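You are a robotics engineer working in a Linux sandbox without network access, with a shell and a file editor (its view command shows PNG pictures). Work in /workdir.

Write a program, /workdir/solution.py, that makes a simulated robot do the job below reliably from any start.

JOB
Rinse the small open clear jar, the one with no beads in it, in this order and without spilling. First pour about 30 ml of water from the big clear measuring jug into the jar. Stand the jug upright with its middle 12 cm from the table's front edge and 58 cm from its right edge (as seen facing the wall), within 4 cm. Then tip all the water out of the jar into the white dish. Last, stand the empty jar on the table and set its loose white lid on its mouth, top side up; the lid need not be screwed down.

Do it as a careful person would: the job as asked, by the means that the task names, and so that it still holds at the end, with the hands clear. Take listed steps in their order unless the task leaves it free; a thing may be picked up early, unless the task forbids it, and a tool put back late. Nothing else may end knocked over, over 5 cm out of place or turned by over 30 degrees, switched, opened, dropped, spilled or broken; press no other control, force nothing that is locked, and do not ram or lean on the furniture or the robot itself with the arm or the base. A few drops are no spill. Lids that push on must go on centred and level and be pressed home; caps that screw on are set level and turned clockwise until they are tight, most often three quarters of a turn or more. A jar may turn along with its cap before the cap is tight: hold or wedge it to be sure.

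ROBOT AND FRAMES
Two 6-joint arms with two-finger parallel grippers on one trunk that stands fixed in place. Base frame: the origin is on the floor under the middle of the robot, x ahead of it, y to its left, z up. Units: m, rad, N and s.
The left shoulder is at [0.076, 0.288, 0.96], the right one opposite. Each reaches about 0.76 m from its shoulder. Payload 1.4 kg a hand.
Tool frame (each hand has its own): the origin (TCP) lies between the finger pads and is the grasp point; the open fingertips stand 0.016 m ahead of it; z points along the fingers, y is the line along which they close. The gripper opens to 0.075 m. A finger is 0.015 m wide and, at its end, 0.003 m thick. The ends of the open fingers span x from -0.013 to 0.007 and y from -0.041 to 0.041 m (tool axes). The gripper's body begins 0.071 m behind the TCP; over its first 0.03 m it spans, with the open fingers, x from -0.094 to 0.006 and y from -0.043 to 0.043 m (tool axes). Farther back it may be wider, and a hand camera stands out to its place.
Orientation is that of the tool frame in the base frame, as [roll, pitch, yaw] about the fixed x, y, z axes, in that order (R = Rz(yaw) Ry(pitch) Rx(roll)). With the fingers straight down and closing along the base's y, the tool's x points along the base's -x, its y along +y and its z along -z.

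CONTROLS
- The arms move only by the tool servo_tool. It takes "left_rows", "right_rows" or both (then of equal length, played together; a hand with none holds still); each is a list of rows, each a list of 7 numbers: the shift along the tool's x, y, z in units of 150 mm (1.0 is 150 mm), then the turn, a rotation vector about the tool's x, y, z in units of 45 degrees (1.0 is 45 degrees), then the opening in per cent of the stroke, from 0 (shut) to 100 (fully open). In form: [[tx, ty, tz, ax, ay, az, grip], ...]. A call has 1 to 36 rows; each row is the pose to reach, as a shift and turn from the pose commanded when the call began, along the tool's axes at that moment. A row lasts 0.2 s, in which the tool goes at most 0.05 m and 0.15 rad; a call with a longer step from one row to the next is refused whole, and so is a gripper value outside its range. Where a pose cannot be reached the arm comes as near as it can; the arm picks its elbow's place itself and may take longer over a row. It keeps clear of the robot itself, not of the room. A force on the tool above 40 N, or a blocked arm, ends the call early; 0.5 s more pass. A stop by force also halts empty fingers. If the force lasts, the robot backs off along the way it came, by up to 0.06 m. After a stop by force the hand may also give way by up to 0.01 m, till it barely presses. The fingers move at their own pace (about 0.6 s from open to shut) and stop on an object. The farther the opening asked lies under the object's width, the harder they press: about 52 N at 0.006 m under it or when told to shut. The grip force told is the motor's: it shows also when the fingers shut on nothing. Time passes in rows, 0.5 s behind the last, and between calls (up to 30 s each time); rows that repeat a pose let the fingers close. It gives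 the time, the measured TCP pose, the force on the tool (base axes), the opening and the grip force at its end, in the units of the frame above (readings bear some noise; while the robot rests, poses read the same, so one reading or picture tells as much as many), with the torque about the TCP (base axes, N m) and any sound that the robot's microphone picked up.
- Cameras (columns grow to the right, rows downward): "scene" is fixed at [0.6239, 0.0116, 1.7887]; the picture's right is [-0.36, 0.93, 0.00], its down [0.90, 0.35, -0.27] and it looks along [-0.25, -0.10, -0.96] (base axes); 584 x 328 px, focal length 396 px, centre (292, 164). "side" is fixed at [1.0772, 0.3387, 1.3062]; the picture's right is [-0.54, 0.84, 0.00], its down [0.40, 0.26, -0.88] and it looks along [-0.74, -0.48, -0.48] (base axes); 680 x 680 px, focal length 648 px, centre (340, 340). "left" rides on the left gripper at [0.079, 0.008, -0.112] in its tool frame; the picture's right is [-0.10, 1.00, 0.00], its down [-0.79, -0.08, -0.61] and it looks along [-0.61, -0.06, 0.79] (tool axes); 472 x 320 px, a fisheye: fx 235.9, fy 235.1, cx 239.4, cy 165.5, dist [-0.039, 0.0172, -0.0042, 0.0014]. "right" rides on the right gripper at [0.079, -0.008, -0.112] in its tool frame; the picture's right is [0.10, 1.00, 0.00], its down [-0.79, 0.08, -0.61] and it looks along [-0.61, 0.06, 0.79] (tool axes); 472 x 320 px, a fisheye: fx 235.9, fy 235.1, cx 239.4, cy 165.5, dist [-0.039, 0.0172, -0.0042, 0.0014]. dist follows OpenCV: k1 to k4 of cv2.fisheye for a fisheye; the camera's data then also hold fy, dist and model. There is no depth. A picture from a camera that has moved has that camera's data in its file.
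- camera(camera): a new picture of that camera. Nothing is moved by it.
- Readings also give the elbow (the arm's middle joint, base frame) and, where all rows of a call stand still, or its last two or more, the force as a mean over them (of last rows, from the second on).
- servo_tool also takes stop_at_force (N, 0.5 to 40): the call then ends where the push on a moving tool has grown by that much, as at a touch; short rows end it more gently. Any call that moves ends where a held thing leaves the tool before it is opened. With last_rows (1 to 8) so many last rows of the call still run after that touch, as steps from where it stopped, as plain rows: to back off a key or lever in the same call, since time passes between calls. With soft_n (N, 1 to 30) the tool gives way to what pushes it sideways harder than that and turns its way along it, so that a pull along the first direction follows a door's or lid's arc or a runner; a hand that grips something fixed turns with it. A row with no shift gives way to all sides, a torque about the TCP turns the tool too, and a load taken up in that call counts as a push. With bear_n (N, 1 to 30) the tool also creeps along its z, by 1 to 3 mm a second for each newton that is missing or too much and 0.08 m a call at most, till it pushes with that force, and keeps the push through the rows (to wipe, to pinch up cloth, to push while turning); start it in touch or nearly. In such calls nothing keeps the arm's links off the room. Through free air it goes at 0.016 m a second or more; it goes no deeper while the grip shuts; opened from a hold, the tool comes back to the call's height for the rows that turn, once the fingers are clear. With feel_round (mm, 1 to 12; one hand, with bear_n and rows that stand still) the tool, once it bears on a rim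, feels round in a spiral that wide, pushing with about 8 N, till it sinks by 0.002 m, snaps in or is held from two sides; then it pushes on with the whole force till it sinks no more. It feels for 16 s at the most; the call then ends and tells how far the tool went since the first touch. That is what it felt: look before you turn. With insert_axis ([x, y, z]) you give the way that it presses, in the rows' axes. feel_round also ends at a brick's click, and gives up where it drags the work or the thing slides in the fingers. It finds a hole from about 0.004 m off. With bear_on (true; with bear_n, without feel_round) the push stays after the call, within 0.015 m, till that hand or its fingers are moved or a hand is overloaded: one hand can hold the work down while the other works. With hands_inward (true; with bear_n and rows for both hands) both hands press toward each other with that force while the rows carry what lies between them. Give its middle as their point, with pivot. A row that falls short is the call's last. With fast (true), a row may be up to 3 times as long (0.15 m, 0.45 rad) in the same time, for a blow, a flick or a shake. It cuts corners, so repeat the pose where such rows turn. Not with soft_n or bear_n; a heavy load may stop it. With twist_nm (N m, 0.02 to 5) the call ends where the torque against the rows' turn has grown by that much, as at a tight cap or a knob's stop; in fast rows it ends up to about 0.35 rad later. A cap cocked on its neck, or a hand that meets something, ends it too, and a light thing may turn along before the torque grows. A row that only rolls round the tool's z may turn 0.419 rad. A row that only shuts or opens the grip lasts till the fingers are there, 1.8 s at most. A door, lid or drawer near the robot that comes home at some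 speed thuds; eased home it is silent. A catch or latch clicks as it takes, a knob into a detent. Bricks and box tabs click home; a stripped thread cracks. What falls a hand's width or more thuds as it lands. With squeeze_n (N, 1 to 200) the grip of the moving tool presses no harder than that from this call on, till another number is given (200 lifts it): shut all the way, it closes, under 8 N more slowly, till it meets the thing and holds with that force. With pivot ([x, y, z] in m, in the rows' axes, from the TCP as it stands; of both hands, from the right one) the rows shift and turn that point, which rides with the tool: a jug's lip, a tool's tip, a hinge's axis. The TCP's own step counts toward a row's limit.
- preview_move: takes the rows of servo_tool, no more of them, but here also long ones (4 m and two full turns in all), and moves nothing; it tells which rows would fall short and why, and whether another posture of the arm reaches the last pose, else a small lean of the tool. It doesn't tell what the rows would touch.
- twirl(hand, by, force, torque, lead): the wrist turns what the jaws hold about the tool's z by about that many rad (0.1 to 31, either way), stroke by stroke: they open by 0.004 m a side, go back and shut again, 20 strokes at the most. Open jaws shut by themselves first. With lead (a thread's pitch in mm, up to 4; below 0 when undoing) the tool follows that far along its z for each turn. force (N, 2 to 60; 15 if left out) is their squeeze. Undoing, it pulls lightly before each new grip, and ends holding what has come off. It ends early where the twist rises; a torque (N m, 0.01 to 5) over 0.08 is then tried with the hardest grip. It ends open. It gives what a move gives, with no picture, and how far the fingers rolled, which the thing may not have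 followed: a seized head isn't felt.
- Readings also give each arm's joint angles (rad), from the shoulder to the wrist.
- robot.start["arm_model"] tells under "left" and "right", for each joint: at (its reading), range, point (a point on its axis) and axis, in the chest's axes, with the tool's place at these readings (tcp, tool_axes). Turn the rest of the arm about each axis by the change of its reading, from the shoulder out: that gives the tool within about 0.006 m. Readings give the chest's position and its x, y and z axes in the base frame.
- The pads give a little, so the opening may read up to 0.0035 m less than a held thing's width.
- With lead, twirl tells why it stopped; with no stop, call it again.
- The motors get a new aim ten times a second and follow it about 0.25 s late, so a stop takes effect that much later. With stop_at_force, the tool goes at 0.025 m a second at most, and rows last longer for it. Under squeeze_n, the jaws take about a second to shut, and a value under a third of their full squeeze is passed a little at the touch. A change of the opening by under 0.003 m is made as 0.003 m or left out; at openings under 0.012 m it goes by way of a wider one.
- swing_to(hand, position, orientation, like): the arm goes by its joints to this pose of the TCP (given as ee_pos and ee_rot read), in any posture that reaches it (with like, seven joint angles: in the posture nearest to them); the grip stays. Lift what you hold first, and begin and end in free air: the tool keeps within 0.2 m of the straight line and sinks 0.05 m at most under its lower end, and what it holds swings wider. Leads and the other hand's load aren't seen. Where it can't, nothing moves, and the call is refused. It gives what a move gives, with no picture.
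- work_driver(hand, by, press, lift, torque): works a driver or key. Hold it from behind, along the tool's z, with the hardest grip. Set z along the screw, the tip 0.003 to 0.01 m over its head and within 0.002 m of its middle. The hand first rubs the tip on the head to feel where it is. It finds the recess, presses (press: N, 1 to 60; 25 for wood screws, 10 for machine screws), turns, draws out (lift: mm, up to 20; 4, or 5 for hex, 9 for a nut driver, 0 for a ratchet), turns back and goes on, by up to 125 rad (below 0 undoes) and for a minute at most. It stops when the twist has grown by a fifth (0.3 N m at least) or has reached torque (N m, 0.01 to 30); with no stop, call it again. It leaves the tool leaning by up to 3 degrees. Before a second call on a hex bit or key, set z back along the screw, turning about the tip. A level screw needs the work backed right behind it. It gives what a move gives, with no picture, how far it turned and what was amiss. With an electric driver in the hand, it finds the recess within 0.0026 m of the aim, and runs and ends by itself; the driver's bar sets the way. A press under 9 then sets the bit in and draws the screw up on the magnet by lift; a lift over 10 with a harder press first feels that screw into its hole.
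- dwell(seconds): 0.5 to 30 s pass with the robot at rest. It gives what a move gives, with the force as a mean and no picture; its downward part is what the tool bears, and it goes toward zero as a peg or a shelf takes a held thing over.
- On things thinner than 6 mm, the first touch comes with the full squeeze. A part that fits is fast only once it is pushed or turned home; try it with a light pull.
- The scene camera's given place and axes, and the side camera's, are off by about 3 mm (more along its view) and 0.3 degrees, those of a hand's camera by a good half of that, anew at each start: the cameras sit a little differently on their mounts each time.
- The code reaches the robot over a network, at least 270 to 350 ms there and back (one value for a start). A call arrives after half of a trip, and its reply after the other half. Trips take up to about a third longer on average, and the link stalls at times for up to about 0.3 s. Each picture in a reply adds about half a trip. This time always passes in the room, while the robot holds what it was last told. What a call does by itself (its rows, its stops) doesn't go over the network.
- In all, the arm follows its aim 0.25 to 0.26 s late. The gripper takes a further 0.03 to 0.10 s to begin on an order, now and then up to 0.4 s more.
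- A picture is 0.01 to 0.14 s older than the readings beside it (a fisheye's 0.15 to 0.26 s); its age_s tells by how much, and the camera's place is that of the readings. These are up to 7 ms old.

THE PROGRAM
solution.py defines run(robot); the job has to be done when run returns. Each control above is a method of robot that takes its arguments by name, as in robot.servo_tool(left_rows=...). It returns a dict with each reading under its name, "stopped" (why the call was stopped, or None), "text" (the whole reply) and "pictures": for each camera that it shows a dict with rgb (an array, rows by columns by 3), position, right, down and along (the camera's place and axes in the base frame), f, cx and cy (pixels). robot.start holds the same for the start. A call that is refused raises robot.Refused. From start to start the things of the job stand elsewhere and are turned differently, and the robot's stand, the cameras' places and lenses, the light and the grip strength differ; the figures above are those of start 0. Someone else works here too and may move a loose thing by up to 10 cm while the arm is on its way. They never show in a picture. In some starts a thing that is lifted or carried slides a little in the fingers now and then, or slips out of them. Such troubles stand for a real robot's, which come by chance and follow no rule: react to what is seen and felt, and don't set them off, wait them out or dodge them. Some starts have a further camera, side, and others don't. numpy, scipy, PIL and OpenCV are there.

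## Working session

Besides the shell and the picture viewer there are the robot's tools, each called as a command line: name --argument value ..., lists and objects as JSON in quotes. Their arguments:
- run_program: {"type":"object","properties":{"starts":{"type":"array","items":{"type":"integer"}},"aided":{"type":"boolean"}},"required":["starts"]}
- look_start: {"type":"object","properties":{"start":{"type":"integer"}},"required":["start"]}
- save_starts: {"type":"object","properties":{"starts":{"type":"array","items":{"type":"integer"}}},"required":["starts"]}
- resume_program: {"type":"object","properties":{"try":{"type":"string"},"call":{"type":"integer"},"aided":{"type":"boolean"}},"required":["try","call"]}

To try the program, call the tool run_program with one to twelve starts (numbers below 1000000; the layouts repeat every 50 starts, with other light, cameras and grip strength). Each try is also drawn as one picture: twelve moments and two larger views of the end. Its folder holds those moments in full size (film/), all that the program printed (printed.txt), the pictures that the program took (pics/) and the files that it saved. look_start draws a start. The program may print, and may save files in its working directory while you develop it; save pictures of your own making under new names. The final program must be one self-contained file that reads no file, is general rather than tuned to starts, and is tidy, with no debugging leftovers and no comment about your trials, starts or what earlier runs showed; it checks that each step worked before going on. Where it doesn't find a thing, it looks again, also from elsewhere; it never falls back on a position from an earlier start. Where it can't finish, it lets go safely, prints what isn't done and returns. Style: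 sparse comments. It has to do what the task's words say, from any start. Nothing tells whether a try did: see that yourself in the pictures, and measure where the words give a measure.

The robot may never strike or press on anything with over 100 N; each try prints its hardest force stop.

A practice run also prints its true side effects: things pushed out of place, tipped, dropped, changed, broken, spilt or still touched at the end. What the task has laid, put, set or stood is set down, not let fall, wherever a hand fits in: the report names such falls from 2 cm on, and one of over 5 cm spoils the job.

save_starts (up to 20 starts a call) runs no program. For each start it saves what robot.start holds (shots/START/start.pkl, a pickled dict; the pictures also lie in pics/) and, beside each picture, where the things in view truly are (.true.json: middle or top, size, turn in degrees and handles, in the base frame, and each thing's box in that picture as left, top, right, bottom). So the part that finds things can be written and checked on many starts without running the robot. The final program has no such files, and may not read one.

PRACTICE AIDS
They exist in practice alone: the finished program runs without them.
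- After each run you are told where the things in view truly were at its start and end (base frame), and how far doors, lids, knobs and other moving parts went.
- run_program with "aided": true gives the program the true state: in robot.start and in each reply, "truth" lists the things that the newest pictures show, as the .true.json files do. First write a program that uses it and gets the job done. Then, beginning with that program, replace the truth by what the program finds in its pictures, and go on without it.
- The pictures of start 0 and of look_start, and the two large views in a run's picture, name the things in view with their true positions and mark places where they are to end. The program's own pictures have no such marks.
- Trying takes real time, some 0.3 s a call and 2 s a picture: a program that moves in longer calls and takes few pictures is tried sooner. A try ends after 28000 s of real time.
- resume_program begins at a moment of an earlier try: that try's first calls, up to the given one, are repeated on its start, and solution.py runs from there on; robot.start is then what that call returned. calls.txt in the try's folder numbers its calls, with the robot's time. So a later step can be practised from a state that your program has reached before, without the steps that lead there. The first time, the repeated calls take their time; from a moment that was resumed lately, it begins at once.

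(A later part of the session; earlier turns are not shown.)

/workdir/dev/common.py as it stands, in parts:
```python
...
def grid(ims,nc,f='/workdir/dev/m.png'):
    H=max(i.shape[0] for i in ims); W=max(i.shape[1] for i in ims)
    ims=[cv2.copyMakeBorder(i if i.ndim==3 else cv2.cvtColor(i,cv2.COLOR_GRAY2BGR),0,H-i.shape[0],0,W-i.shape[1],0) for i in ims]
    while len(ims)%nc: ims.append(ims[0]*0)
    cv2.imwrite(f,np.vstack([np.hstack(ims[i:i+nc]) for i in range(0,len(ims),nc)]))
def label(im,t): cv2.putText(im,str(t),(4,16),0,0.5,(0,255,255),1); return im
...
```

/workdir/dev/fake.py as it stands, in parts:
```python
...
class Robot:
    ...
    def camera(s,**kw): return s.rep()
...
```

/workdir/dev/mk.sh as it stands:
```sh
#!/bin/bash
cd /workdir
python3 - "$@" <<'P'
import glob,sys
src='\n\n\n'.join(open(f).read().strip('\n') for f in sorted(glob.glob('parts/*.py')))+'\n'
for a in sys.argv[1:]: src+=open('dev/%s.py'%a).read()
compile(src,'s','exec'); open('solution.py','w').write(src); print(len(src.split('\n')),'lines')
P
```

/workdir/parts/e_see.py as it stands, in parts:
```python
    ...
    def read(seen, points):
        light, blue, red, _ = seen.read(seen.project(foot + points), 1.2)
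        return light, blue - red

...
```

run_program --starts '[358,352,354,357,361,366,372,377,380,385,389,396]'

```text
start 358: the program ran to its end; ended at 354 s after 160 calls; force stops 0; side effects: none; picture: runs/054_start358/film.png
truly, at the start (base frame, m): water jug middle [0.518, -0.148, 0.832], turned 3.0 degrees; spare bead jar middle [0.422, 0.116, 0.789], turned 17.0 degrees; work table top [0.7, 0.1, 0.76], turned -90.0 degrees; sorting dish middle [0.524, 0.293, 0.772], turned 7.0 degrees; jar lid middle [0.4, 0.2, 0.766], turned -90.0 degrees; sponge middle [0.63, -0.43, 0.776]; brass bangle middle [0.67, -0.32, 0.762], turned -90.0 degrees; steel bangle middle [0.7, -0.235, 0.762], turned -90.0 degrees; round-nose pliers handle middle [0.582, -0.005, 0.766], turned to -0.0 degrees (shut 0.0, open 15.0); round-nose pliers middle [0.607, -0.001, 0.766], turned -90.0 degrees; gift box lid middle [0.82, -0.26, 0.781], turned -90.0 degrees; gift box middle [0.82, -0.26, 0.773], turned -90.0 degrees
truly, at the end (base frame, m): water jug middle [0.421, -0.07, 0.832], turned -121.0 degrees; spare bead jar middle [0.444, 0.117, 0.789], turned -54.0 degrees; work table top [0.7, 0.1, 0.76], turned -90.0 degrees; sorting dish middle [0.524, 0.293, 0.772], turned 7.0 degrees; jar lid middle [0.444, 0.117, 0.818], turned -90.0 degrees
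truly, parts that move: round-nose pliers handle turns from 0 (shut) to 15 (open) degrees: -0 at the start, -0 to -0 on the way, -0 at the end; cleaner time key slides from 0 (shut) to 2 (open) mm: -0 at the start, -0 to -0 on the way, -0 at the end; cleaner start key slides from 0 (shut) to 2 (open) mm: -0 at the start, -0 to -0 on the way, -0 at the end; bead drop turns from -125 (shut) to 125 (open) degrees: -101.1 at the start, -101.1 to -101.1 on the way, -101.1 at the end; bead drop turns from -125 (shut) to 125 (open) degrees: -67.2 at the start, -67.2 to -67.2 on the way, -67.2 at the end; bead drop turns from -125 (shut) to 125 (open) degrees: 101 at the start, 101 to 101 on the way, 101 at the end; bead drop turns from -125 (shut) to 125 (open) degrees: -101.1 at the start, -101.1 to -101.1 on the way, -101.1 at the end; bead drop turns from -136 (shut) to 125 (open) degrees: -128.7 at the start, -128.7 to -128.7 on the way, -128.7 at the end
About 29 ml are in the jar.
Done.

start 352: the program ran to its end; ended at 356 s after 158 calls; force stops 0; side effects: none; picture: runs/054_start352/film.png
truly, at the start (base frame, m): water jug middle [0.443, -0.232, 0.832], turned 102.0 degrees; spare bead jar middle [0.414, -0.03, 0.789], turned 21.0 degrees; work table top [0.7, 0.0, 0.76], turned -90.0 degrees; sorting dish middle [0.48, 0.215, 0.772], turned -10.0 degrees; jar lid middle [0.4, 0.1, 0.766], turned -90.0 degrees; sorting dish middle [0.63, 0.33, 0.772], turned -90.0 degrees
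truly, at the end (base frame, m): water jug middle [0.423, -0.158, 0.832], turned -120.0 degrees; spare bead jar middle [0.379, 0.018, 0.789], turned -42.0 degrees; work table top [0.7, 0.0, 0.76], turned -90.0 degrees; sorting dish middle [0.48, 0.215, 0.772], turned -10.0 degrees; jar lid middle [0.379, 0.018, 0.818], turned -89.0 degrees; kitchen scale tare button middle [0.574, 0.565, 0.779], slid to -0.0 (shut 0.0, open 0.002)
truly, parts that move: kitchen scale tare button slides from 0 (shut) to 2 (open) mm: -0 at the start, -0 to -0 on the way, -0 at the end; bead drop turns from -125 (shut) to 125 (open) degrees: -101.1 at the start, -101.1 to -101.1 on the way, -101.1 at the end; round-nose pliers handle turns from 0 (shut) to 15 (open) degrees: -0 at the start, -0 to -0 on the way, -0 at the end; flat-nose pliers handle turns from 0 (shut) to 24 (open) degrees: -0 at the start, -0 to -0 on the way, -0 at the end; cleaner start key slides from 0 (shut) to 2 (open) mm: -0 at the start, -0 to -0 on the way, -0 at the end
About 28 ml are in the jar.
Done.

start 354: the program ran to its end; ended at 385 s after 166 calls; force stops 0; side effects: none; picture: runs/054_start354/film.png
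truly, at the start (base frame, m): water jug middle [0.374, -0.233, 0.832], turned 109.0 degrees; spare bead jar middle [0.528, 0.059, 0.789], turned 50.0 degrees; work table top [0.7, 0.05, 0.76], turned -90.0 degrees; sorting dish middle [0.507, 0.331, 0.772], turned 164.0 degrees; jar lid middle [0.4, 0.15, 0.766], turned -90.0 degrees; brass bangle middle [0.67, -0.37, 0.762], turned -90.0 degrees; steel bangle middle [0.7, -0.285, 0.762], turned -90.0 degrees; sponge middle [0.63, -0.48, 0.776]; round-nose pliers handle middle [0.582, -0.055, 0.766], turned to -0.0 degrees (shut 0.0, open 15.0); round-nose pliers middle [0.607, -0.051, 0.766], turned -90.0 degrees; gift box lid middle [0.82, -0.31, 0.781], turned -90.0 degrees; gift box middle [0.82, -0.31, 0.773], turned -90.0 degrees; phone middle [0.822, -0.104, 0.764], turned -105.0 degrees; cleaner start key middle [0.836, -0.516, 0.802], slid to -0.0 (shut 0.0, open 0.002); ear hook middle [0.671, 0.07, 0.761], turned 9.0 degrees; ear hook middle [0.67, 0.069, 0.761], turned -166.0 degrees
truly, at the end (base frame, m): water jug middle [0.421, -0.115, 0.832], turned -121.0 degrees; spare bead jar middle [0.464, 0.085, 0.789], turned 2.0 degrees; work table top [0.7, 0.05, 0.76], turned -90.0 degrees; sorting dish middle [0.507, 0.331, 0.772], turned 164.0 degrees; jar lid middle [0.464, 0.085, 0.818], turned -89.0 degrees
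truly, parts that move: round-nose pliers handle turns from 0 (shut) to 15 (open) degrees: -0 at the start, -0 to -0 on the way, -0 at the end; cleaner start key slides from 0 (shut) to 2 (open) mm: -0 at the start, -0 to -0 on the way, -0 at the end; bead drop turns from -125 (shut) to 125 (open) degrees: -101.1 at the start, -101.1 to -101.1 on the way, -101.1 at the end
About 28 ml are in the jar.
Done.

start 357: the program ran to its end; ended at 371 s after 160 calls; force stops 0; side effects: none; picture: runs/054_start357/film.png
truly, at the start (base frame, m): water jug middle [0.533, -0.205, 0.832], turned -48.0 degrees; spare bead jar middle [0.548, 0.087, 0.789], turned -175.0 degrees; work table top [0.7, 0.1, 0.76], turned -90.0 degrees; sorting dish middle [0.532, 0.225, 0.772], turned -100.0 degrees; jar lid middle [0.4, 0.2, 0.766], turned -90.0 degrees; sponge middle [0.63, -0.43, 0.776]; brass bangle middle [0.67, -0.32, 0.762], turned -90.0 degrees; steel bangle middle [0.7, -0.235, 0.762], turned -90.0 degrees; round-nose pliers handle middle [0.582, -0.005, 0.766], turned to -0.0 degrees (shut 0.0, open 15.0); round-nose pliers middle [0.607, -0.001, 0.766], turned -90.0 degrees; gift box lid middle [0.82, -0.26, 0.781], turned -90.0 degrees; gift box middle [0.82, -0.26, 0.773], turned -90.0 degrees
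truly, at the end (base frame, m): water jug middle [0.419, -0.076, 0.832], turned -122.0 degrees; spare bead jar middle [0.383, 0.277, 0.789], turned 135.0 degrees; work table top [0.7, 0.1, 0.76], turned -90.0 degrees; sorting dish middle [0.532, 0.225, 0.772], turned -100.0 degrees; jar lid middle [0.383, 0.277, 0.818], turned -90.0 degrees
truly, parts that move: round-nose pliers handle turns from 0 (shut) to 15 (open) degrees: -0 at the start, -0 to -0 on the way, -0 at the end; cleaner lid turns from 0 (shut) to 100 (open) degrees: -0 at the start, -0 to -0 on the way, -0 at the end; bead drop turns from -125 (shut) to 125 (open) degrees: -101.1 at the start, -101.1 to -101.1 on the way, -101.1 at the end
About 32 ml are in the jar.
Done.

start 361: the program ran to its end; ended at 380 s after 171 calls; force stops 0; side effects: none; picture: runs/054_start361/film.png
truly, at the start (base frame, m): water jug middle [0.473, -0.204, 0.832], turned -157.0 degrees; spare bead jar middle [0.608, 0.119, 0.789], turned 113.0 degrees; work table top [0.8, 0.1, 0.76], turned -90.0 degrees; sorting dish middle [0.623, 0.212, 0.772], turned -71.0 degrees; jar lid middle [0.5, 0.2, 0.766], turned -90.0 degrees; sponge middle [0.73, -0.43, 0.776]; brass bangle middle [0.77, -0.32, 0.762], turned -90.0 degrees; steel bangle middle [0.8, -0.235, 0.762], turned -90.0 degrees; round-nose pliers handle middle [0.682, -0.005, 0.766], turned to -0.0 degrees (shut 0.0, open 15.0); round-nose pliers middle [0.707, -0.001, 0.766], turned -90.0 degrees
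truly, at the end (base frame, m): water jug middle [0.522, -0.08, 0.832], turned -102.0 degrees; spare bead jar middle [0.499, 0.099, 0.789], turned 72.0 degrees; work table top [0.8, 0.1, 0.76], turned -90.0 degrees; sorting dish middle [0.623, 0.212, 0.772], turned -71.0 degrees; jar lid middle [0.499, 0.099, 0.818], turned -92.0 degrees
truly, parts that move: round-nose pliers handle turns from 0 (shut) to 15 (open) degrees: -0 at the start, -0 to -0 on the way, -0 at the end; flat-nose pliers handle turns from 0 (shut) to 24 (open) degrees: -0 at the start, -0 to -0 on the way, -0 at the end; cleaner time key slides from 0 (shut) to 2 (open) mm: -0 at the start, -0 to -0 on the way, -0 at the end; cleaner start key slides from 0 (shut) to 2 (open) mm: -0 at the start, -0 to -0 on the way, -0 at the end; bead drop turns from -125 (shut) to 125 (open) degrees: -101.1 at the start, -101.1 to -101.1 on the way, -101.1 at the end
About 32 ml are in the jar.
Done.

start 366: the program ran to its end; ended at 353 s after 157 calls; force stops 0; side effects: none; picture: runs/054_start366/film.png
truly, at the start (base frame, m): water jug middle [0.551, -0.129, 0.832], turned 89.0 degrees; spare bead jar middle [0.479, 0.055, 0.789], turned -169.0 degrees; work table top [0.8, 0.1, 0.76], turned -90.0 degrees; sorting dish middle [0.61, 0.218, 0.772], turned 40.0 degrees; jar lid middle [0.5, 0.2, 0.766], turned -90.0 degrees; sponge middle [0.73, -0.43, 0.776]; brass bangle middle [0.77, -0.32, 0.762], turned -90.0 degrees; steel bangle middle [0.8, -0.235, 0.762], turned -90.0 degrees; round-nose pliers handle middle [0.682, -0.005, 0.766], turned to -0.0 degrees (shut 0.0, open 15.0); round-nose pliers middle [0.707, -0.001, 0.766], turned -90.0 degrees
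truly, at the end (base frame, m): water jug middle [0.515, -0.069, 0.832], turned -110.0 degrees; spare bead jar middle [0.48, 0.282, 0.789], turned 150.0 degrees; work table top [0.8, 0.1, 0.76], turned -90.0 degrees; sorting dish middle [0.61, 0.218, 0.772], turned 40.0 degrees; jar lid middle [0.48, 0.282, 0.818], turned -90.0 degrees
truly, parts that move: round-nose pliers handle turns from 0 (shut) to 15 (open) degrees: -0 at the start, -0 to -0 on the way, -0 at the end; cleaner time key slides from 0 (shut) to 2 (open) mm: -0 at the start, -0 to -0 on the way, -0 at the end; cleaner start key slides from 0 (shut) to 2 (open) mm: -0 at the start, -0 to -0 on the way, -0 at the end; flat-nose pliers handle turns from 0 (shut) to 24 (open) degrees: -0 at the start, -0 to -0 on the way, -0 at the end
About 30 ml are in the jar.
Done.

start 372: the program ran to its end; ended at 392 s after 169 calls; force stops 0; side effects: none; picture: runs/054_start372/film.png
truly, at the start (base frame, m): water jug middle [0.496, -0.204, 0.832], turned -146.0 degrees; spare bead jar middle [0.592, 0.038, 0.789], turned -144.0 degrees; work table top [0.75, 0.05, 0.76], turned -90.0 degrees; sorting dish middle [0.605, 0.236, 0.772], turned 3.0 degrees; jar lid middle [0.45, 0.15, 0.766], turned -90.0 degrees; sponge middle [0.68, -0.48, 0.776]; brass bangle middle [0.72, -0.37, 0.762], turned -90.0 degrees; round-nose pliers handle middle [0.632, -0.055, 0.766], turned to -0.0 degrees (shut 0.0, open 15.0); steel bangle middle [0.75, -0.285, 0.762], turned -90.0 degrees; round-nose pliers middle [0.657, -0.051, 0.766], turned -90.0 degrees
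truly, at the end (base frame, m): water jug middle [0.465, -0.115, 0.832], turned -140.0 degrees; spare bead jar middle [0.552, 0.13, 0.789], turned 173.0 degrees; work table top [0.75, 0.05, 0.76], turned -90.0 degrees; sorting dish middle [0.605, 0.236, 0.772], turned 3.0 degrees; jar lid middle [0.552, 0.13, 0.818], turned -94.0 degrees
truly, parts that move: round-nose pliers handle turns from 0 (shut) to 15 (open) degrees: -0 at the start, -0 to -0 on the way, -0 at the end; cleaner time key slides from 0 (shut) to 2 (open) mm: -0 at the start, -0 to -0 on the way, -0 at the end; bead drop turns from -125 (shut) to 125 (open) degrees: -101.1 at the start, -101.1 to -101.1 on the way, -101.1 at the end
While pouring 30 ml into the jar: the jar has been moved.
About 27 ml are in the jar.
Done.

start 377: the program ran to its end; ended at 345 s after 159 calls; force stops 0; side effects: none; picture: runs/054_start377/film.png
truly, at the start (base frame, m): water jug middle [0.479, -0.207, 0.832], turned 167.0 degrees; spare bead jar middle [0.351, 0.097, 0.789], turned -172.0 degrees; work table top [0.7, 0.1, 0.76], turned -90.0 degrees; sorting dish middle [0.526, 0.381, 0.772], turned -86.0 degrees; jar lid middle [0.4, 0.2, 0.766], turned -90.0 degrees; sponge middle [0.63, -0.43, 0.776]; brass bangle middle [0.67, -0.32, 0.762], turned -90.0 degrees; steel bangle middle [0.7, -0.235, 0.762], turned -90.0 degrees; round-nose pliers handle middle [0.582, -0.005, 0.766], turned to -0.0 degrees (shut 0.0, open 15.0); round-nose pliers middle [0.607, -0.001, 0.766], turned -90.0 degrees; gift box lid middle [0.82, -0.26, 0.781], turned -90.0 degrees; gift box middle [0.82, -0.26, 0.773], turned -90.0 degrees
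truly, at the end (base frame, m): water jug middle [0.422, -0.072, 0.832], turned -100.0 degrees; spare bead jar middle [0.437, 0.115, 0.789], turned 138.0 degrees; work table top [0.7, 0.1, 0.76], turned -90.0 degrees; sorting dish middle [0.526, 0.381, 0.772], turned -86.0 degrees; jar lid middle [0.437, 0.115, 0.818], turned -92.0 degrees
truly, parts that move: round-nose pliers handle turns from 0 (shut) to 15 (open) degrees: -0 at the start, -0 to -0 on the way, -0 at the end; flat-nose pliers handle turns from 0 (shut) to 24 (open) degrees: -0 at the start, -0 to -0 on the way, -0 at the end; top drawer unit drawer slides from 0 (shut) to 455 (open) mm: 0 at the start, 0 to 0 on the way, 0 at the end; kitchen scale tare button slides from 0 (shut) to 2 (open) mm: -0 at the start, -0 to -0 on the way, -0 at the end
About 37 ml are in the jar.
Done.

start 380: the program ran to its end; ended at 366 s after 165 calls; force stops 0; side effects: none; picture: runs/054_start380/film.png
truly, at the start (base frame, m): water jug middle [0.43, -0.245, 0.832], turned 167.0 degrees; spare bead jar middle [0.558, 0.101, 0.789], turned 38.0 degrees; work table top [0.7, 0.05, 0.76], turned -90.0 degrees; sorting dish middle [0.521, 0.278, 0.772], turned -172.0 degrees; jar lid middle [0.4, 0.15, 0.766], turned -90.0 degrees; sponge middle [0.63, -0.48, 0.776]; brass bangle middle [0.67, -0.37, 0.762], turned -90.0 degrees; round-nose pliers handle middle [0.582, -0.055, 0.766], turned to -0.0 degrees (shut 0.0, open 15.0); round-nose pliers middle [0.607, -0.051, 0.766], turned -90.0 degrees; steel bangle middle [0.7, -0.285, 0.762], turned -90.0 degrees; head pin middle [0.618, 0.264, 0.761], turned 160.0 degrees; head pin middle [0.622, 0.264, 0.761], turned 164.0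 degrees; ear hook middle [0.642, 0.205, 0.761], turned -35.0 degrees
truly, at the end (base frame, m): water jug middle [0.414, -0.111, 0.832], turned -118.0 degrees; spare bead jar middle [0.426, 0.066, 0.789], turned -29.0 degrees; work table top [0.7, 0.05, 0.76], turned -90.0 degrees; sorting dish middle [0.521, 0.278, 0.772], turned -172.0 degrees; jar lid middle [0.426, 0.066, 0.818], turned -89.0 degrees
truly, parts that move: round-nose pliers handle turns from 0 (shut) to 15 (open) degrees: -0 at the start, -0 to -0 on the way, -0 at the end; bead drop turns from -125 (shut) to 125 (open) degrees: -101.1 at the start, -101.1 to -101.1 on the way, -101.1 at the end; flat-nose pliers handle turns from 0 (shut) to 24 (open) degrees: -0 at the start, -0 to -0 on the way, -0 at the end
About 27 ml are in the jar.
Done.

start 385: the program ran to its end; ended at 379 s after 178 calls; force stops 0; side effects: none; picture: runs/054_start385/film.png
truly, at the start (base frame, m): water jug middle [0.569, -0.258, 0.832], turned -107.0 degrees; spare bead jar middle [0.635, 0.066, 0.789], turned -84.0 degrees; work table top [0.8, 0.05, 0.76], turned -90.0 degrees; sorting dish middle [0.505, 0.251, 0.772], turned 20.0 degrees; jar lid middle [0.5, 0.15, 0.766], turned -90.0 degrees; sponge middle [0.73, -0.48, 0.776]; round-nose pliers handle middle [0.682, -0.055, 0.766], turned to -0.0 degrees (shut 0.0, open 15.0); brass bangle middle [0.77, -0.37, 0.762], turned -90.0 degrees; round-nose pliers middle [0.707, -0.051, 0.766], turned -90.0 degrees; steel bangle middle [0.8, -0.285, 0.762], turned -90.0 degrees
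truly, at the end (base frame, m): water jug middle [0.518, -0.118, 0.832], turned -132.0 degrees; spare bead jar middle [0.48, 0.057, 0.789], turned -104.0 degrees; work table top [0.8, 0.05, 0.76], turned -90.0 degrees; sorting dish middle [0.505, 0.251, 0.772], turned 20.0 degrees; jar lid middle [0.48, 0.057, 0.818], turned -90.0 degrees
truly, parts that move: round-nose pliers handle turns from 0 (shut) to 15 (open) degrees: -0 at the start, -0 to -0 on the way, -0 at the end; flat-nose pliers handle turns from 0 (shut) to 24 (open) degrees: -0 at the start, -0 to -0 on the way, -0 at the end; kitchen scale tare button slides from 0 (shut) to 2 (open) mm: -0 at the start, -0 to -0 on the way, -0 at the end; bead drop turns from -125 (shut) to 125 (open) degrees: -101.1 at the start, -101.1 to -101.1 on the way, -101.1 at the end
About 29 ml are in the jar.
Done.

start 389: the program ran to its end; ended at 441 s after 205 calls; force stops 0; side effects: none; picture: runs/054_start389/film.png
truly, at the start (base frame, m): water jug middle [0.424, -0.228, 0.832], turned -64.0 degrees; spare bead jar middle [0.607, 0.066, 0.789], turned -175.0 degrees; work table top [0.75, 0.05, 0.76], turned -90.0 degrees; sorting dish middle [0.564, 0.284, 0.772], turned -79.0 degrees; jar lid middle [0.45, 0.15, 0.766], turned -90.0 degrees; round-nose pliers handle middle [0.632, -0.055, 0.766], turned to -0.0 degrees (shut 0.0, open 15.0); sponge middle [0.68, -0.48, 0.776]; brass bangle middle [0.72, -0.37, 0.762], turned -90.0 degrees; round-nose pliers middle [0.657, -0.051, 0.766], turned -90.0 degrees
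truly, at the end (base frame, m): water jug middle [0.461, -0.117, 0.832], turned -130.0 degrees; spare bead jar middle [0.484, 0.05, 0.789], turned 164.0 degrees; work table top [0.75, 0.05, 0.76], turned -90.0 degrees; sorting dish middle [0.564, 0.284, 0.772], turned -79.0 degrees; jar lid middle [0.484, 0.05, 0.818], turned -98.0 degrees
truly, parts that move: round-nose pliers handle turns from 0 (shut) to 15 (open) degrees: -0 at the start, -0 to -0 on the way, -0 at the end; flat-nose pliers handle turns from 0 (shut) to 24 (open) degrees: -0 at the start, -0 to -0 on the way, -0 at the end
About 31 ml are in the jar.
While standing the jug at its place: the right arm stopped: out of reach.
Done.

start 396: the program ran to its end; ended at 566 s after 229 calls; force stops 0; side effects: none; picture: runs/054_start396/film.png
truly, at the start (base frame, m): water jug middle [0.467, -0.252, 0.832], turned 21.0 degrees; spare bead jar middle [0.492, 0.079, 0.789], turned 76.0 degrees; work table top [0.7, 0.05, 0.76], turned -90.0 degrees; sorting dish middle [0.451, 0.248, 0.772], turned 173.0 degrees; jar lid middle [0.4, 0.15, 0.766], turned -90.0 degrees; sponge middle [0.63, -0.48, 0.776]; brass bangle middle [0.67, -0.37, 0.762], turned -90.0 degrees; round-nose pliers handle middle [0.582, -0.055, 0.766], turned to -0.0 degrees (shut 0.0, open 15.0); round-nose pliers middle [0.607, -0.051, 0.766], turned -90.0 degrees; steel bangle middle [0.7, -0.285, 0.762], turned -90.0 degrees
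truly, at the end (base frame, m): water jug middle [0.416, -0.115, 0.832], turned -120.0 degrees; spare bead jar middle [0.505, 0.135, 0.789], turned 163.0 degrees; work table top [0.7, 0.05, 0.76], turned -90.0 degrees; sorting dish middle [0.451, 0.248, 0.772], turned 173.0 degrees; jar lid middle [0.436, 0.139, 0.766], turned -90.0 degrees
truly, parts that move: round-nose pliers handle turns from 0 (shut) to 15 (open) degrees: -0 at the start, -0 to -0 on the way, -0 at the end; bead drop turns from -125 (shut) to 125 (open) degrees: -101.1 at the start, -101.1 to -101.1 on the way, -101.1 at the end; kitchen scale tare button slides from 0 (shut) to 2 (open) mm: -0 at the start, -0 to -0 on the way, -0 at the end
About 34 ml are in the jar.
While setting the lid on the jar: the lid was not seen on the jar.
While setting the lid on the jar: the lid was not found.
While setting the lid on the jar: the lid was not found.
While setting the lid on the jar: the lid was not found.
While setting the lid on the jar: the lid was not found.
While setting the lid on the jar: the lid was not found.
While setting the lid on the jar: the lid was not found.
While setting the lid on the jar: the lid was not found.
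Not done: setting the lid on the jar; checking that the jug is still at its place.
```

```bash
cd /workdir && cp solution.py old/clean_v4.py; ls runs/054_start396/pics/*.png | xargs -n1 basename | tail -48 | tr '\n' ' '; echo; tail -100 runs/054_start396/calls.txt | head -60 | tr '\n' ';'
```

```text
109_left.png 111_left.png 113_left.png 115_left.png 117_left.png 120_left.png 122_left.png 124_left.png 127_left.png 142_scene.png 144_left.png 146_left.png 148_left.png 155_scene.png 167_left.png 169_left.png 172_left.png 176_left.png 188_left.png 190_scene.png 192_left.png 195_left.png 199_right.png 201_scene.png 203_left.png 206_left.png 210_right.png 212_scene.png 214_left.png 217_left.png 221_right.png 223_scene.png 225_left.png 228_left.png 232_right.png 234_scene.png 236_left.png 239_left.png 243_right.png 245_scene.png 247_left.png 250_left.png 253_right.png 256_scene.png 258_left.png 261_left.png 264_right.png 267_scene.png 
130 260.4 s servo_tool;131 265.0 s servo_tool;132 268.6 s servo_tool;133 272.4 s dwell;134 280.1 s servo_tool;135 285.8 s servo_tool;136 288.0 s servo_tool;137 289.2 s servo_tool;138 291.9 s servo_tool;139 292.2 s camera;140 299.8 s servo_tool;141 300.1 s camera;142 303.3 s servo_tool;143 303.6 s camera;144 306.4 s servo_tool;145 308.2 s servo_tool;146 313.5 s servo_tool;147 313.7 s camera;148 320.0 s servo_tool;149 325.8 s servo_tool;150 327.4 s servo_tool;151 329.2 s servo_tool;152 335.0 s servo_tool;153 340.8 s servo_tool;154 341.8 s servo_tool;155 343.0 s servo_tool;156 345.8 s servo_tool;157 346.0 s camera;158 351.8 s servo_tool;159 352.1 s camera;160 356.7 s servo_tool;161 356.9 s camera;162 361.2 s servo_tool;163 367.2 s servo_tool;164 367.5 s camera;165 373.8 s servo_tool;166 377.8 s servo_tool;167 378.0 s camera;168 382.3 s servo_tool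;169 382.6 s camera;170 387.3 s servo_tool;171 387.6 s camera;172 391.9 s servo_tool;173 397.9 s servo_tool;174 398.2 s camera;175 404.5 s servo_tool;176 408.4 s servo_tool;177 408.7 s camera;178 413.0 s servo_tool;179 413.3 s camera;180 418.0 s servo_tool;181 418.3 s camera;182 422.6 s servo_tool;183 428.6 s servo_tool;184 428.9 s camera;185 435.2 s servo_tool;186 439.2 s servo_tool;187 439.5 s camera;188 443.7 s servo_tool;189 444.0 s camera;
```

View /workdir/runs/054_start396/film.png

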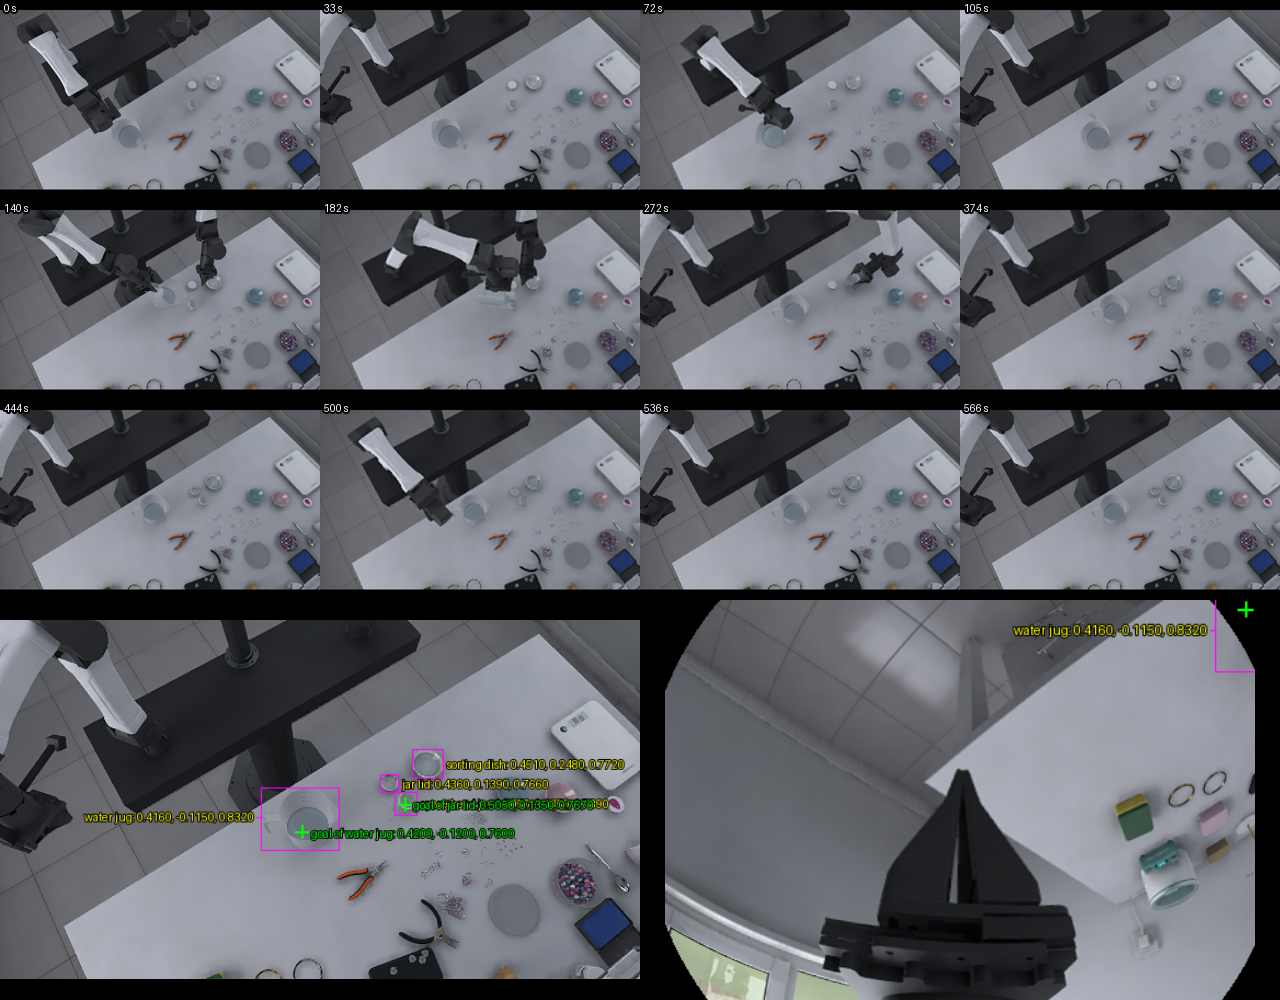

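```bash
cd /workdir && python3 - <<'P'
exec(open('/workdir/dev/common.py').read())
d='/workdir/runs/054_start396/pics/'
ims=[]
for n in ('167','169','172','176','188','192'):
    im=cv2.imread(d+n+'_left.png')[0:260,90:390]
    ims.append(label(cv2.resize(im,None,fx=1.9,fy=1.9,interpolation=cv2.INTER_CUBIC),n))
grid(ims,3)
P
sed -n '/^def hooking/,$p' parts/g_grip.py
```

```text
def hooking(side):
    """Poses of the lid over the jar's mouth; its edge on one side goes down first."""
    along, height = np.array([[-0.005, -0.005, 0.003, 0.002], [0.004, -0.003, -0.003, -0.005]])
    tilt = np.array([20, 20, 20, 0]) * RAD
    return pose(vec(side * (along - LID_RADIUS), 0, height), about(Y, -side * tilt)) @ pose(side * LID_RADIUS * X)
```

View /workdir/dev/m.png

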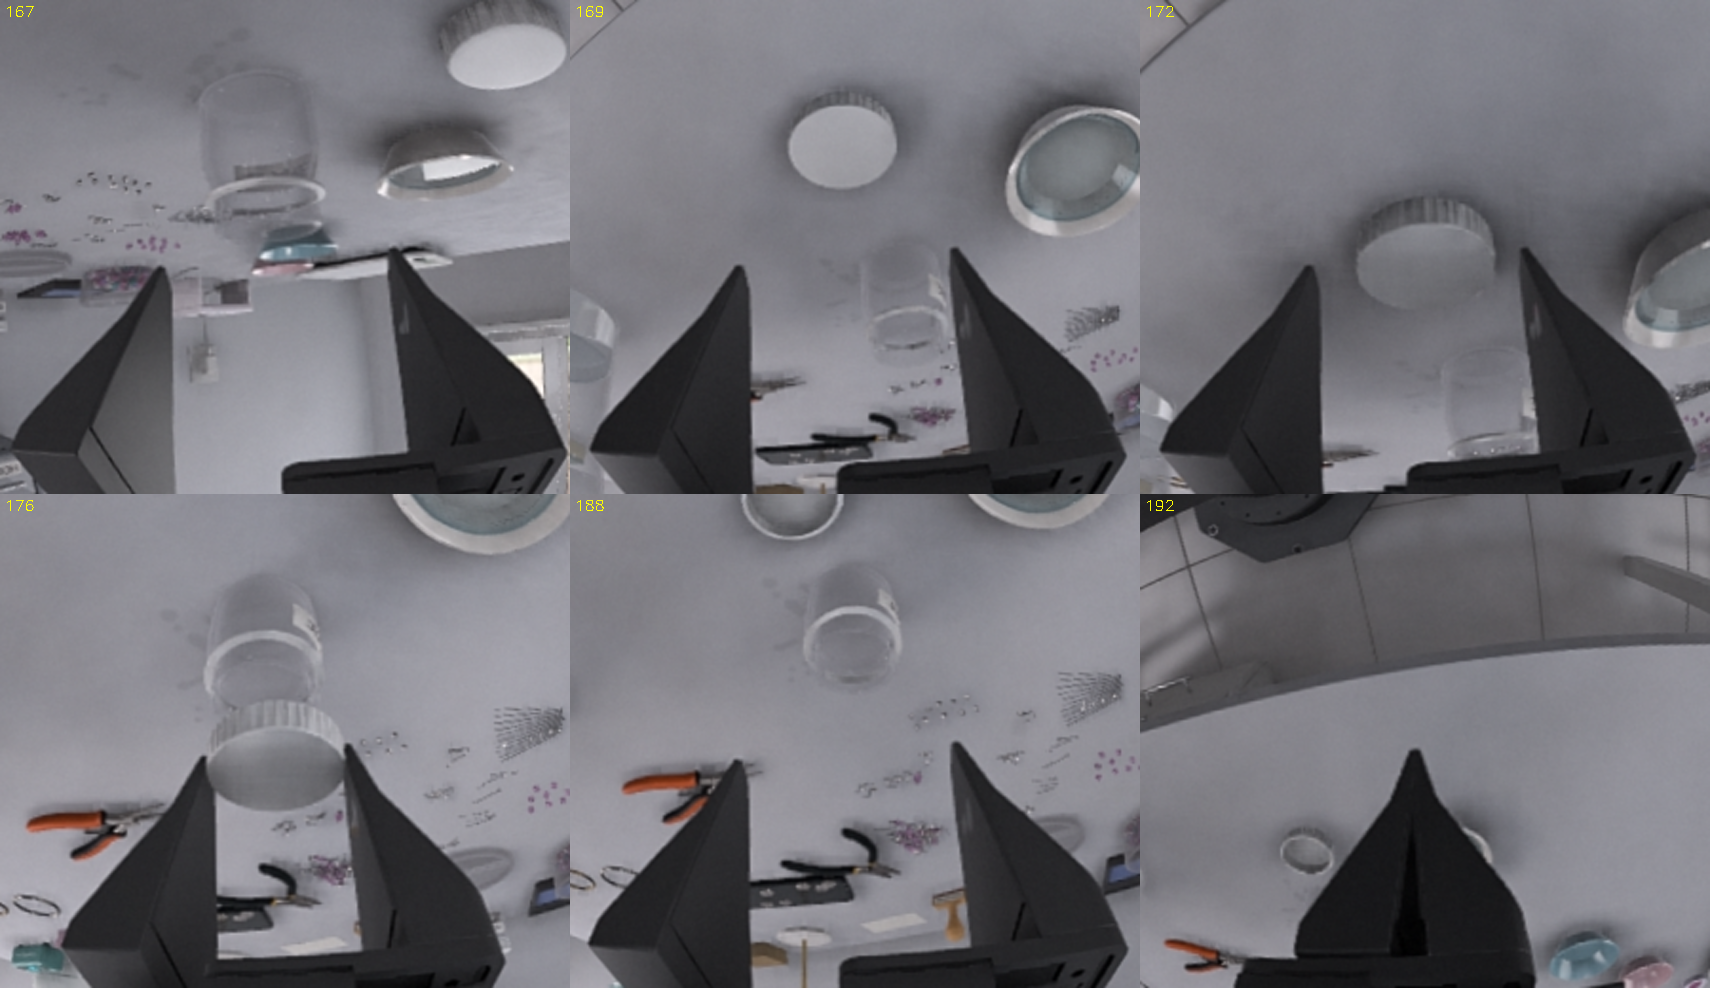

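```bash
cd /workdir && cat > dev/peek.py <<'P'

def run(robot):
    r=robot.start
    print({k:np.round(r[k],4).tolist() for k in r if k.startswith('left_') and k not in('left_elbow',)}, r.get('stopped'))
    r=robot.camera(camera='left')
    for t in r.get('truth',[]):
        if 'jar' in t['name']: print(t)
P
bash dev/mk.sh peek
```

```text
1610 lines
```

resume_program --try "054_start396" --call 146 --aided true

```text
start 396: the program ran to its end; ended at 314 s after 1 calls; force stops 0; side effects: jar spare/cap is still touched; picture: runs/055_start396/film.png
truly, at the start (base frame, m): water jug middle [0.467, -0.252, 0.832], turned 21.0 degrees; spare bead jar middle [0.492, 0.079, 0.789], turned 76.0 degrees; work table top [0.7, 0.05, 0.76], turned -90.0 degrees; sorting dish middle [0.451, 0.248, 0.772], turned 173.0 degrees; jar lid middle [0.4, 0.15, 0.766], turned -90.0 degrees; sponge middle [0.63, -0.48, 0.776]; brass bangle middle [0.67, -0.37, 0.762], turned -90.0 degrees; round-nose pliers handle middle [0.582, -0.055, 0.766], turned to -0.0 degrees (shut 0.0, open 15.0); round-nose pliers middle [0.607, -0.051, 0.766], turned -90.0 degrees; steel bangle middle [0.7, -0.285, 0.762], turned -90.0 degrees
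truly, at the end (base frame, m): water jug middle [0.416, -0.115, 0.832], turned -120.0 degrees; spare bead jar middle [0.497, 0.139, 0.789], turned 165.0 degrees; work table top [0.7, 0.05, 0.76], turned -90.0 degrees; sorting dish middle [0.451, 0.248, 0.772], turned 173.0 degrees; jar lid middle [0.503, 0.14, 0.842], turned -91.0 degrees; ear hook middle [0.655, 0.126, 0.761], turned -29.0 degrees; ear hook middle [0.642, 0.205, 0.761], turned -35.0 degrees; ear hook middle [0.671, 0.1, 0.761], turned -5.0 degrees; bead link middle [0.672, 0.113, 0.763], turned 66.0 degrees; ear hook middle [0.67, 0.095, 0.761], turned -92.0 degrees; ear hook middle [0.671, 0.07, 0.761], turned 9.0 degrees; ear hook middle [0.683, 0.187, 0.761], turned -151.0 degrees; ear hook middle [0.67, 0.069, 0.761], turned -166.0 degrees; ear hook middle [0.687, 0.191, 0.761], turned -1.0 degrees; round-nose pliers handle middle [0.582, -0.055, 0.766], turned to -0.0 degrees (shut 0.0, open 15.0); round-nose pliers middle [0.607, -0.051, 0.766], turned -90.0 degrees
truly, parts that move: round-nose pliers handle turns from 0 (shut) to 15 (open) degrees: -0 at the start, -0 to -0 on the way, -0 at the end; bead drop turns from -125 (shut) to 125 (open) degrees: -101.1 at the start, -101.1 to -101.1 on the way, -101.1 at the end
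{'left_ee_pos': [0.5031, 0.1464, 0.8515], 'left_ee_rot': [3.11, 0.264, 2.768], 'left_force': [0.9, -1.0, 1.7], 'left_ft_torque': [0.07, 0.03, 0.04], 'left_gripper_width': 0.044, 'left_finger_force': 11.0, 'left_joint angles': [0.346, 0.764, 0.0, 1.269, 0.843, 1.595, -0.028]} None
{'name': 'spare bead jar', 'centre': [0.497, 0.139, 0.789], 'size': [0.046, 0.046, 0.058], 'yaw': 165.0, 'tilt': 0, 'foot_top_z': [0.76, 0.818]}
{'name': 'jar lid', 'centre': [0.503, 0.14, 0.842], 'size': [0.045, 0.045, 0.012], 'yaw': -91.0, 'tilt': 0, 'foot_top_z': [0.836, 0.848]}
```

resume_program --try "054_start396" --call 151 --aided true

```text
start 396: the program ran to its end; ended at 330 s after 1 calls; force stops 0; side effects: jar spare/cap is still touched; picture: runs/056_start396/film.png
truly, at the start (base frame, m): water jug middle [0.467, -0.252, 0.832], turned 21.0 degrees; spare bead jar middle [0.492, 0.079, 0.789], turned 76.0 degrees; work table top [0.7, 0.05, 0.76], turned -90.0 degrees; sorting dish middle [0.451, 0.248, 0.772], turned 173.0 degrees; jar lid middle [0.4, 0.15, 0.766], turned -90.0 degrees; sponge middle [0.63, -0.48, 0.776]; brass bangle middle [0.67, -0.37, 0.762], turned -90.0 degrees; round-nose pliers handle middle [0.582, -0.055, 0.766], turned to -0.0 degrees (shut 0.0, open 15.0); round-nose pliers middle [0.607, -0.051, 0.766], turned -90.0 degrees; steel bangle middle [0.7, -0.285, 0.762], turned -90.0 degrees
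truly, at the end (base frame, m): water jug middle [0.416, -0.115, 0.832], turned -120.0 degrees; spare bead jar middle [0.499, 0.138, 0.789], turned 165.0 degrees; work table top [0.7, 0.05, 0.76], turned -90.0 degrees; sorting dish middle [0.451, 0.248, 0.772], turned 173.0 degrees; jar lid middle [0.495, 0.135, 0.83], turned -91.0 degrees; ear hook middle [0.655, 0.126, 0.761], turned -29.0 degrees; ear hook middle [0.642, 0.205, 0.761], turned -35.0 degrees; ear hook middle [0.671, 0.1, 0.761], turned -5.0 degrees; bead link middle [0.672, 0.113, 0.763], turned 66.0 degrees; ear hook middle [0.67, 0.095, 0.761], turned -92.0 degrees; ear hook middle [0.671, 0.07, 0.761], turned 9.0 degrees; ear hook middle [0.67, 0.069, 0.761], turned -166.0 degrees; ear hook middle [0.683, 0.187, 0.761], turned -151.0 degrees; ear hook middle [0.687, 0.191, 0.761], turned -1.0 degrees; round-nose pliers handle middle [0.582, -0.055, 0.766], turned to -0.0 degrees (shut 0.0, open 15.0); round-nose pliers middle [0.607, -0.051, 0.766], turned -90.0 degrees
truly, parts that move: round-nose pliers handle turns from 0 (shut) to 15 (open) degrees: -0 at the start, -0 to -0 on the way, -0 at the end
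{'left_ee_pos': [0.4919, 0.1422, 0.8307], 'left_ee_rot': [3.116, 0.627, 2.758], 'left_force': [-4.7, 1.5, 1.2], 'left_ft_torque': [0.01, -0.04, 0.0], 'left_gripper_width': 0.044, 'left_finger_force': 11.3, 'left_joint angles': [0.356, 0.496, 0.0, 1.909, 0.11, 1.581, -0.023]} None
{'name': 'spare bead jar', 'centre': [0.499, 0.138, 0.789], 'size': [0.046, 0.046, 0.058], 'yaw': 165.0, 'tilt': 0, 'foot_top_z': [0.76, 0.818]}
{'name': 'jar lid', 'centre': [0.494, 0.135, 0.83], 'size': [0.045, 0.045, 0.012], 'yaw': -91.0, 'tilt': 21, 'foot_top_z': [0.814, 0.846]}
```

resume_program --try "054_start396" --call 153 --aided true

```text
start 396: the program ran to its end; ended at 341 s after 1 calls; force stops 0; side effects: jar spare/cap is still touched; picture: runs/057_start396/film.png
truly, at the start (base frame, m): water jug middle [0.467, -0.252, 0.832], turned 21.0 degrees; spare bead jar middle [0.492, 0.079, 0.789], turned 76.0 degrees; work table top [0.7, 0.05, 0.76], turned -90.0 degrees; sorting dish middle [0.451, 0.248, 0.772], turned 173.0 degrees; jar lid middle [0.4, 0.15, 0.766], turned -90.0 degrees; sponge middle [0.63, -0.48, 0.776]; brass bangle middle [0.67, -0.37, 0.762], turned -90.0 degrees; round-nose pliers handle middle [0.582, -0.055, 0.766], turned to -0.0 degrees (shut 0.0, open 15.0); round-nose pliers middle [0.607, -0.051, 0.766], turned -90.0 degrees; steel bangle middle [0.7, -0.285, 0.762], turned -90.0 degrees
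truly, at the end (base frame, m): water jug middle [0.416, -0.115, 0.832], turned -120.0 degrees; spare bead jar middle [0.506, 0.135, 0.789], turned 164.0 degrees; work table top [0.7, 0.05, 0.76], turned -90.0 degrees; sorting dish middle [0.451, 0.248, 0.772], turned 173.0 degrees; jar lid middle [0.498, 0.133, 0.824], turned -95.0 degrees; ear hook middle [0.655, 0.126, 0.761], turned -29.0 degrees; ear hook middle [0.642, 0.205, 0.761], turned -35.0 degrees; ear hook middle [0.671, 0.1, 0.761], turned -5.0 degrees; bead link middle [0.672, 0.113, 0.763], turned 66.0 degrees; ear hook middle [0.67, 0.095, 0.761], turned -92.0 degrees; ear hook middle [0.671, 0.07, 0.761], turned 9.0 degrees; ear hook middle [0.67, 0.069, 0.761], turned -166.0 degrees; ear hook middle [0.683, 0.187, 0.761], turned -151.0 degrees; ear hook middle [0.687, 0.191, 0.761], turned -1.0 degrees; round-nose pliers handle middle [0.582, -0.055, 0.766], turned to -0.0 degrees (shut 0.0, open 15.0); round-nose pliers middle [0.607, -0.051, 0.766], turned -90.0 degrees
truly, parts that move: round-nose pliers handle turns from 0 (shut) to 15 (open) degrees: -0 at the start, -0 to -0 on the way, -0 at the end
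{'left_ee_pos': [0.4985, 0.1392, 0.8335], 'left_ee_rot': [3.124, 0.285, 2.761], 'left_force': [-4.4, 1.4, 1.7], 'left_ft_torque': [0.04, -0.03, -0.02], 'left_gripper_width': 0.0439, 'left_finger_force': 10.0, 'left_joint angles': [0.358, 0.756, 0.0, 1.36, 0.74, 1.581, -0.023]} None
{'name': 'spare bead jar', 'centre': [0.506, 0.135, 0.789], 'size': [0.046, 0.046, 0.058], 'yaw': 164.0, 'tilt': 0, 'foot_top_z': [0.76, 0.818]}
{'name': 'jar lid', 'centre': [0.498, 0.133, 0.824], 'size': [0.045, 0.045, 0.012], 'yaw': -95.0, 'tilt': 1, 'foot_top_z': [0.818, 0.831]}
```

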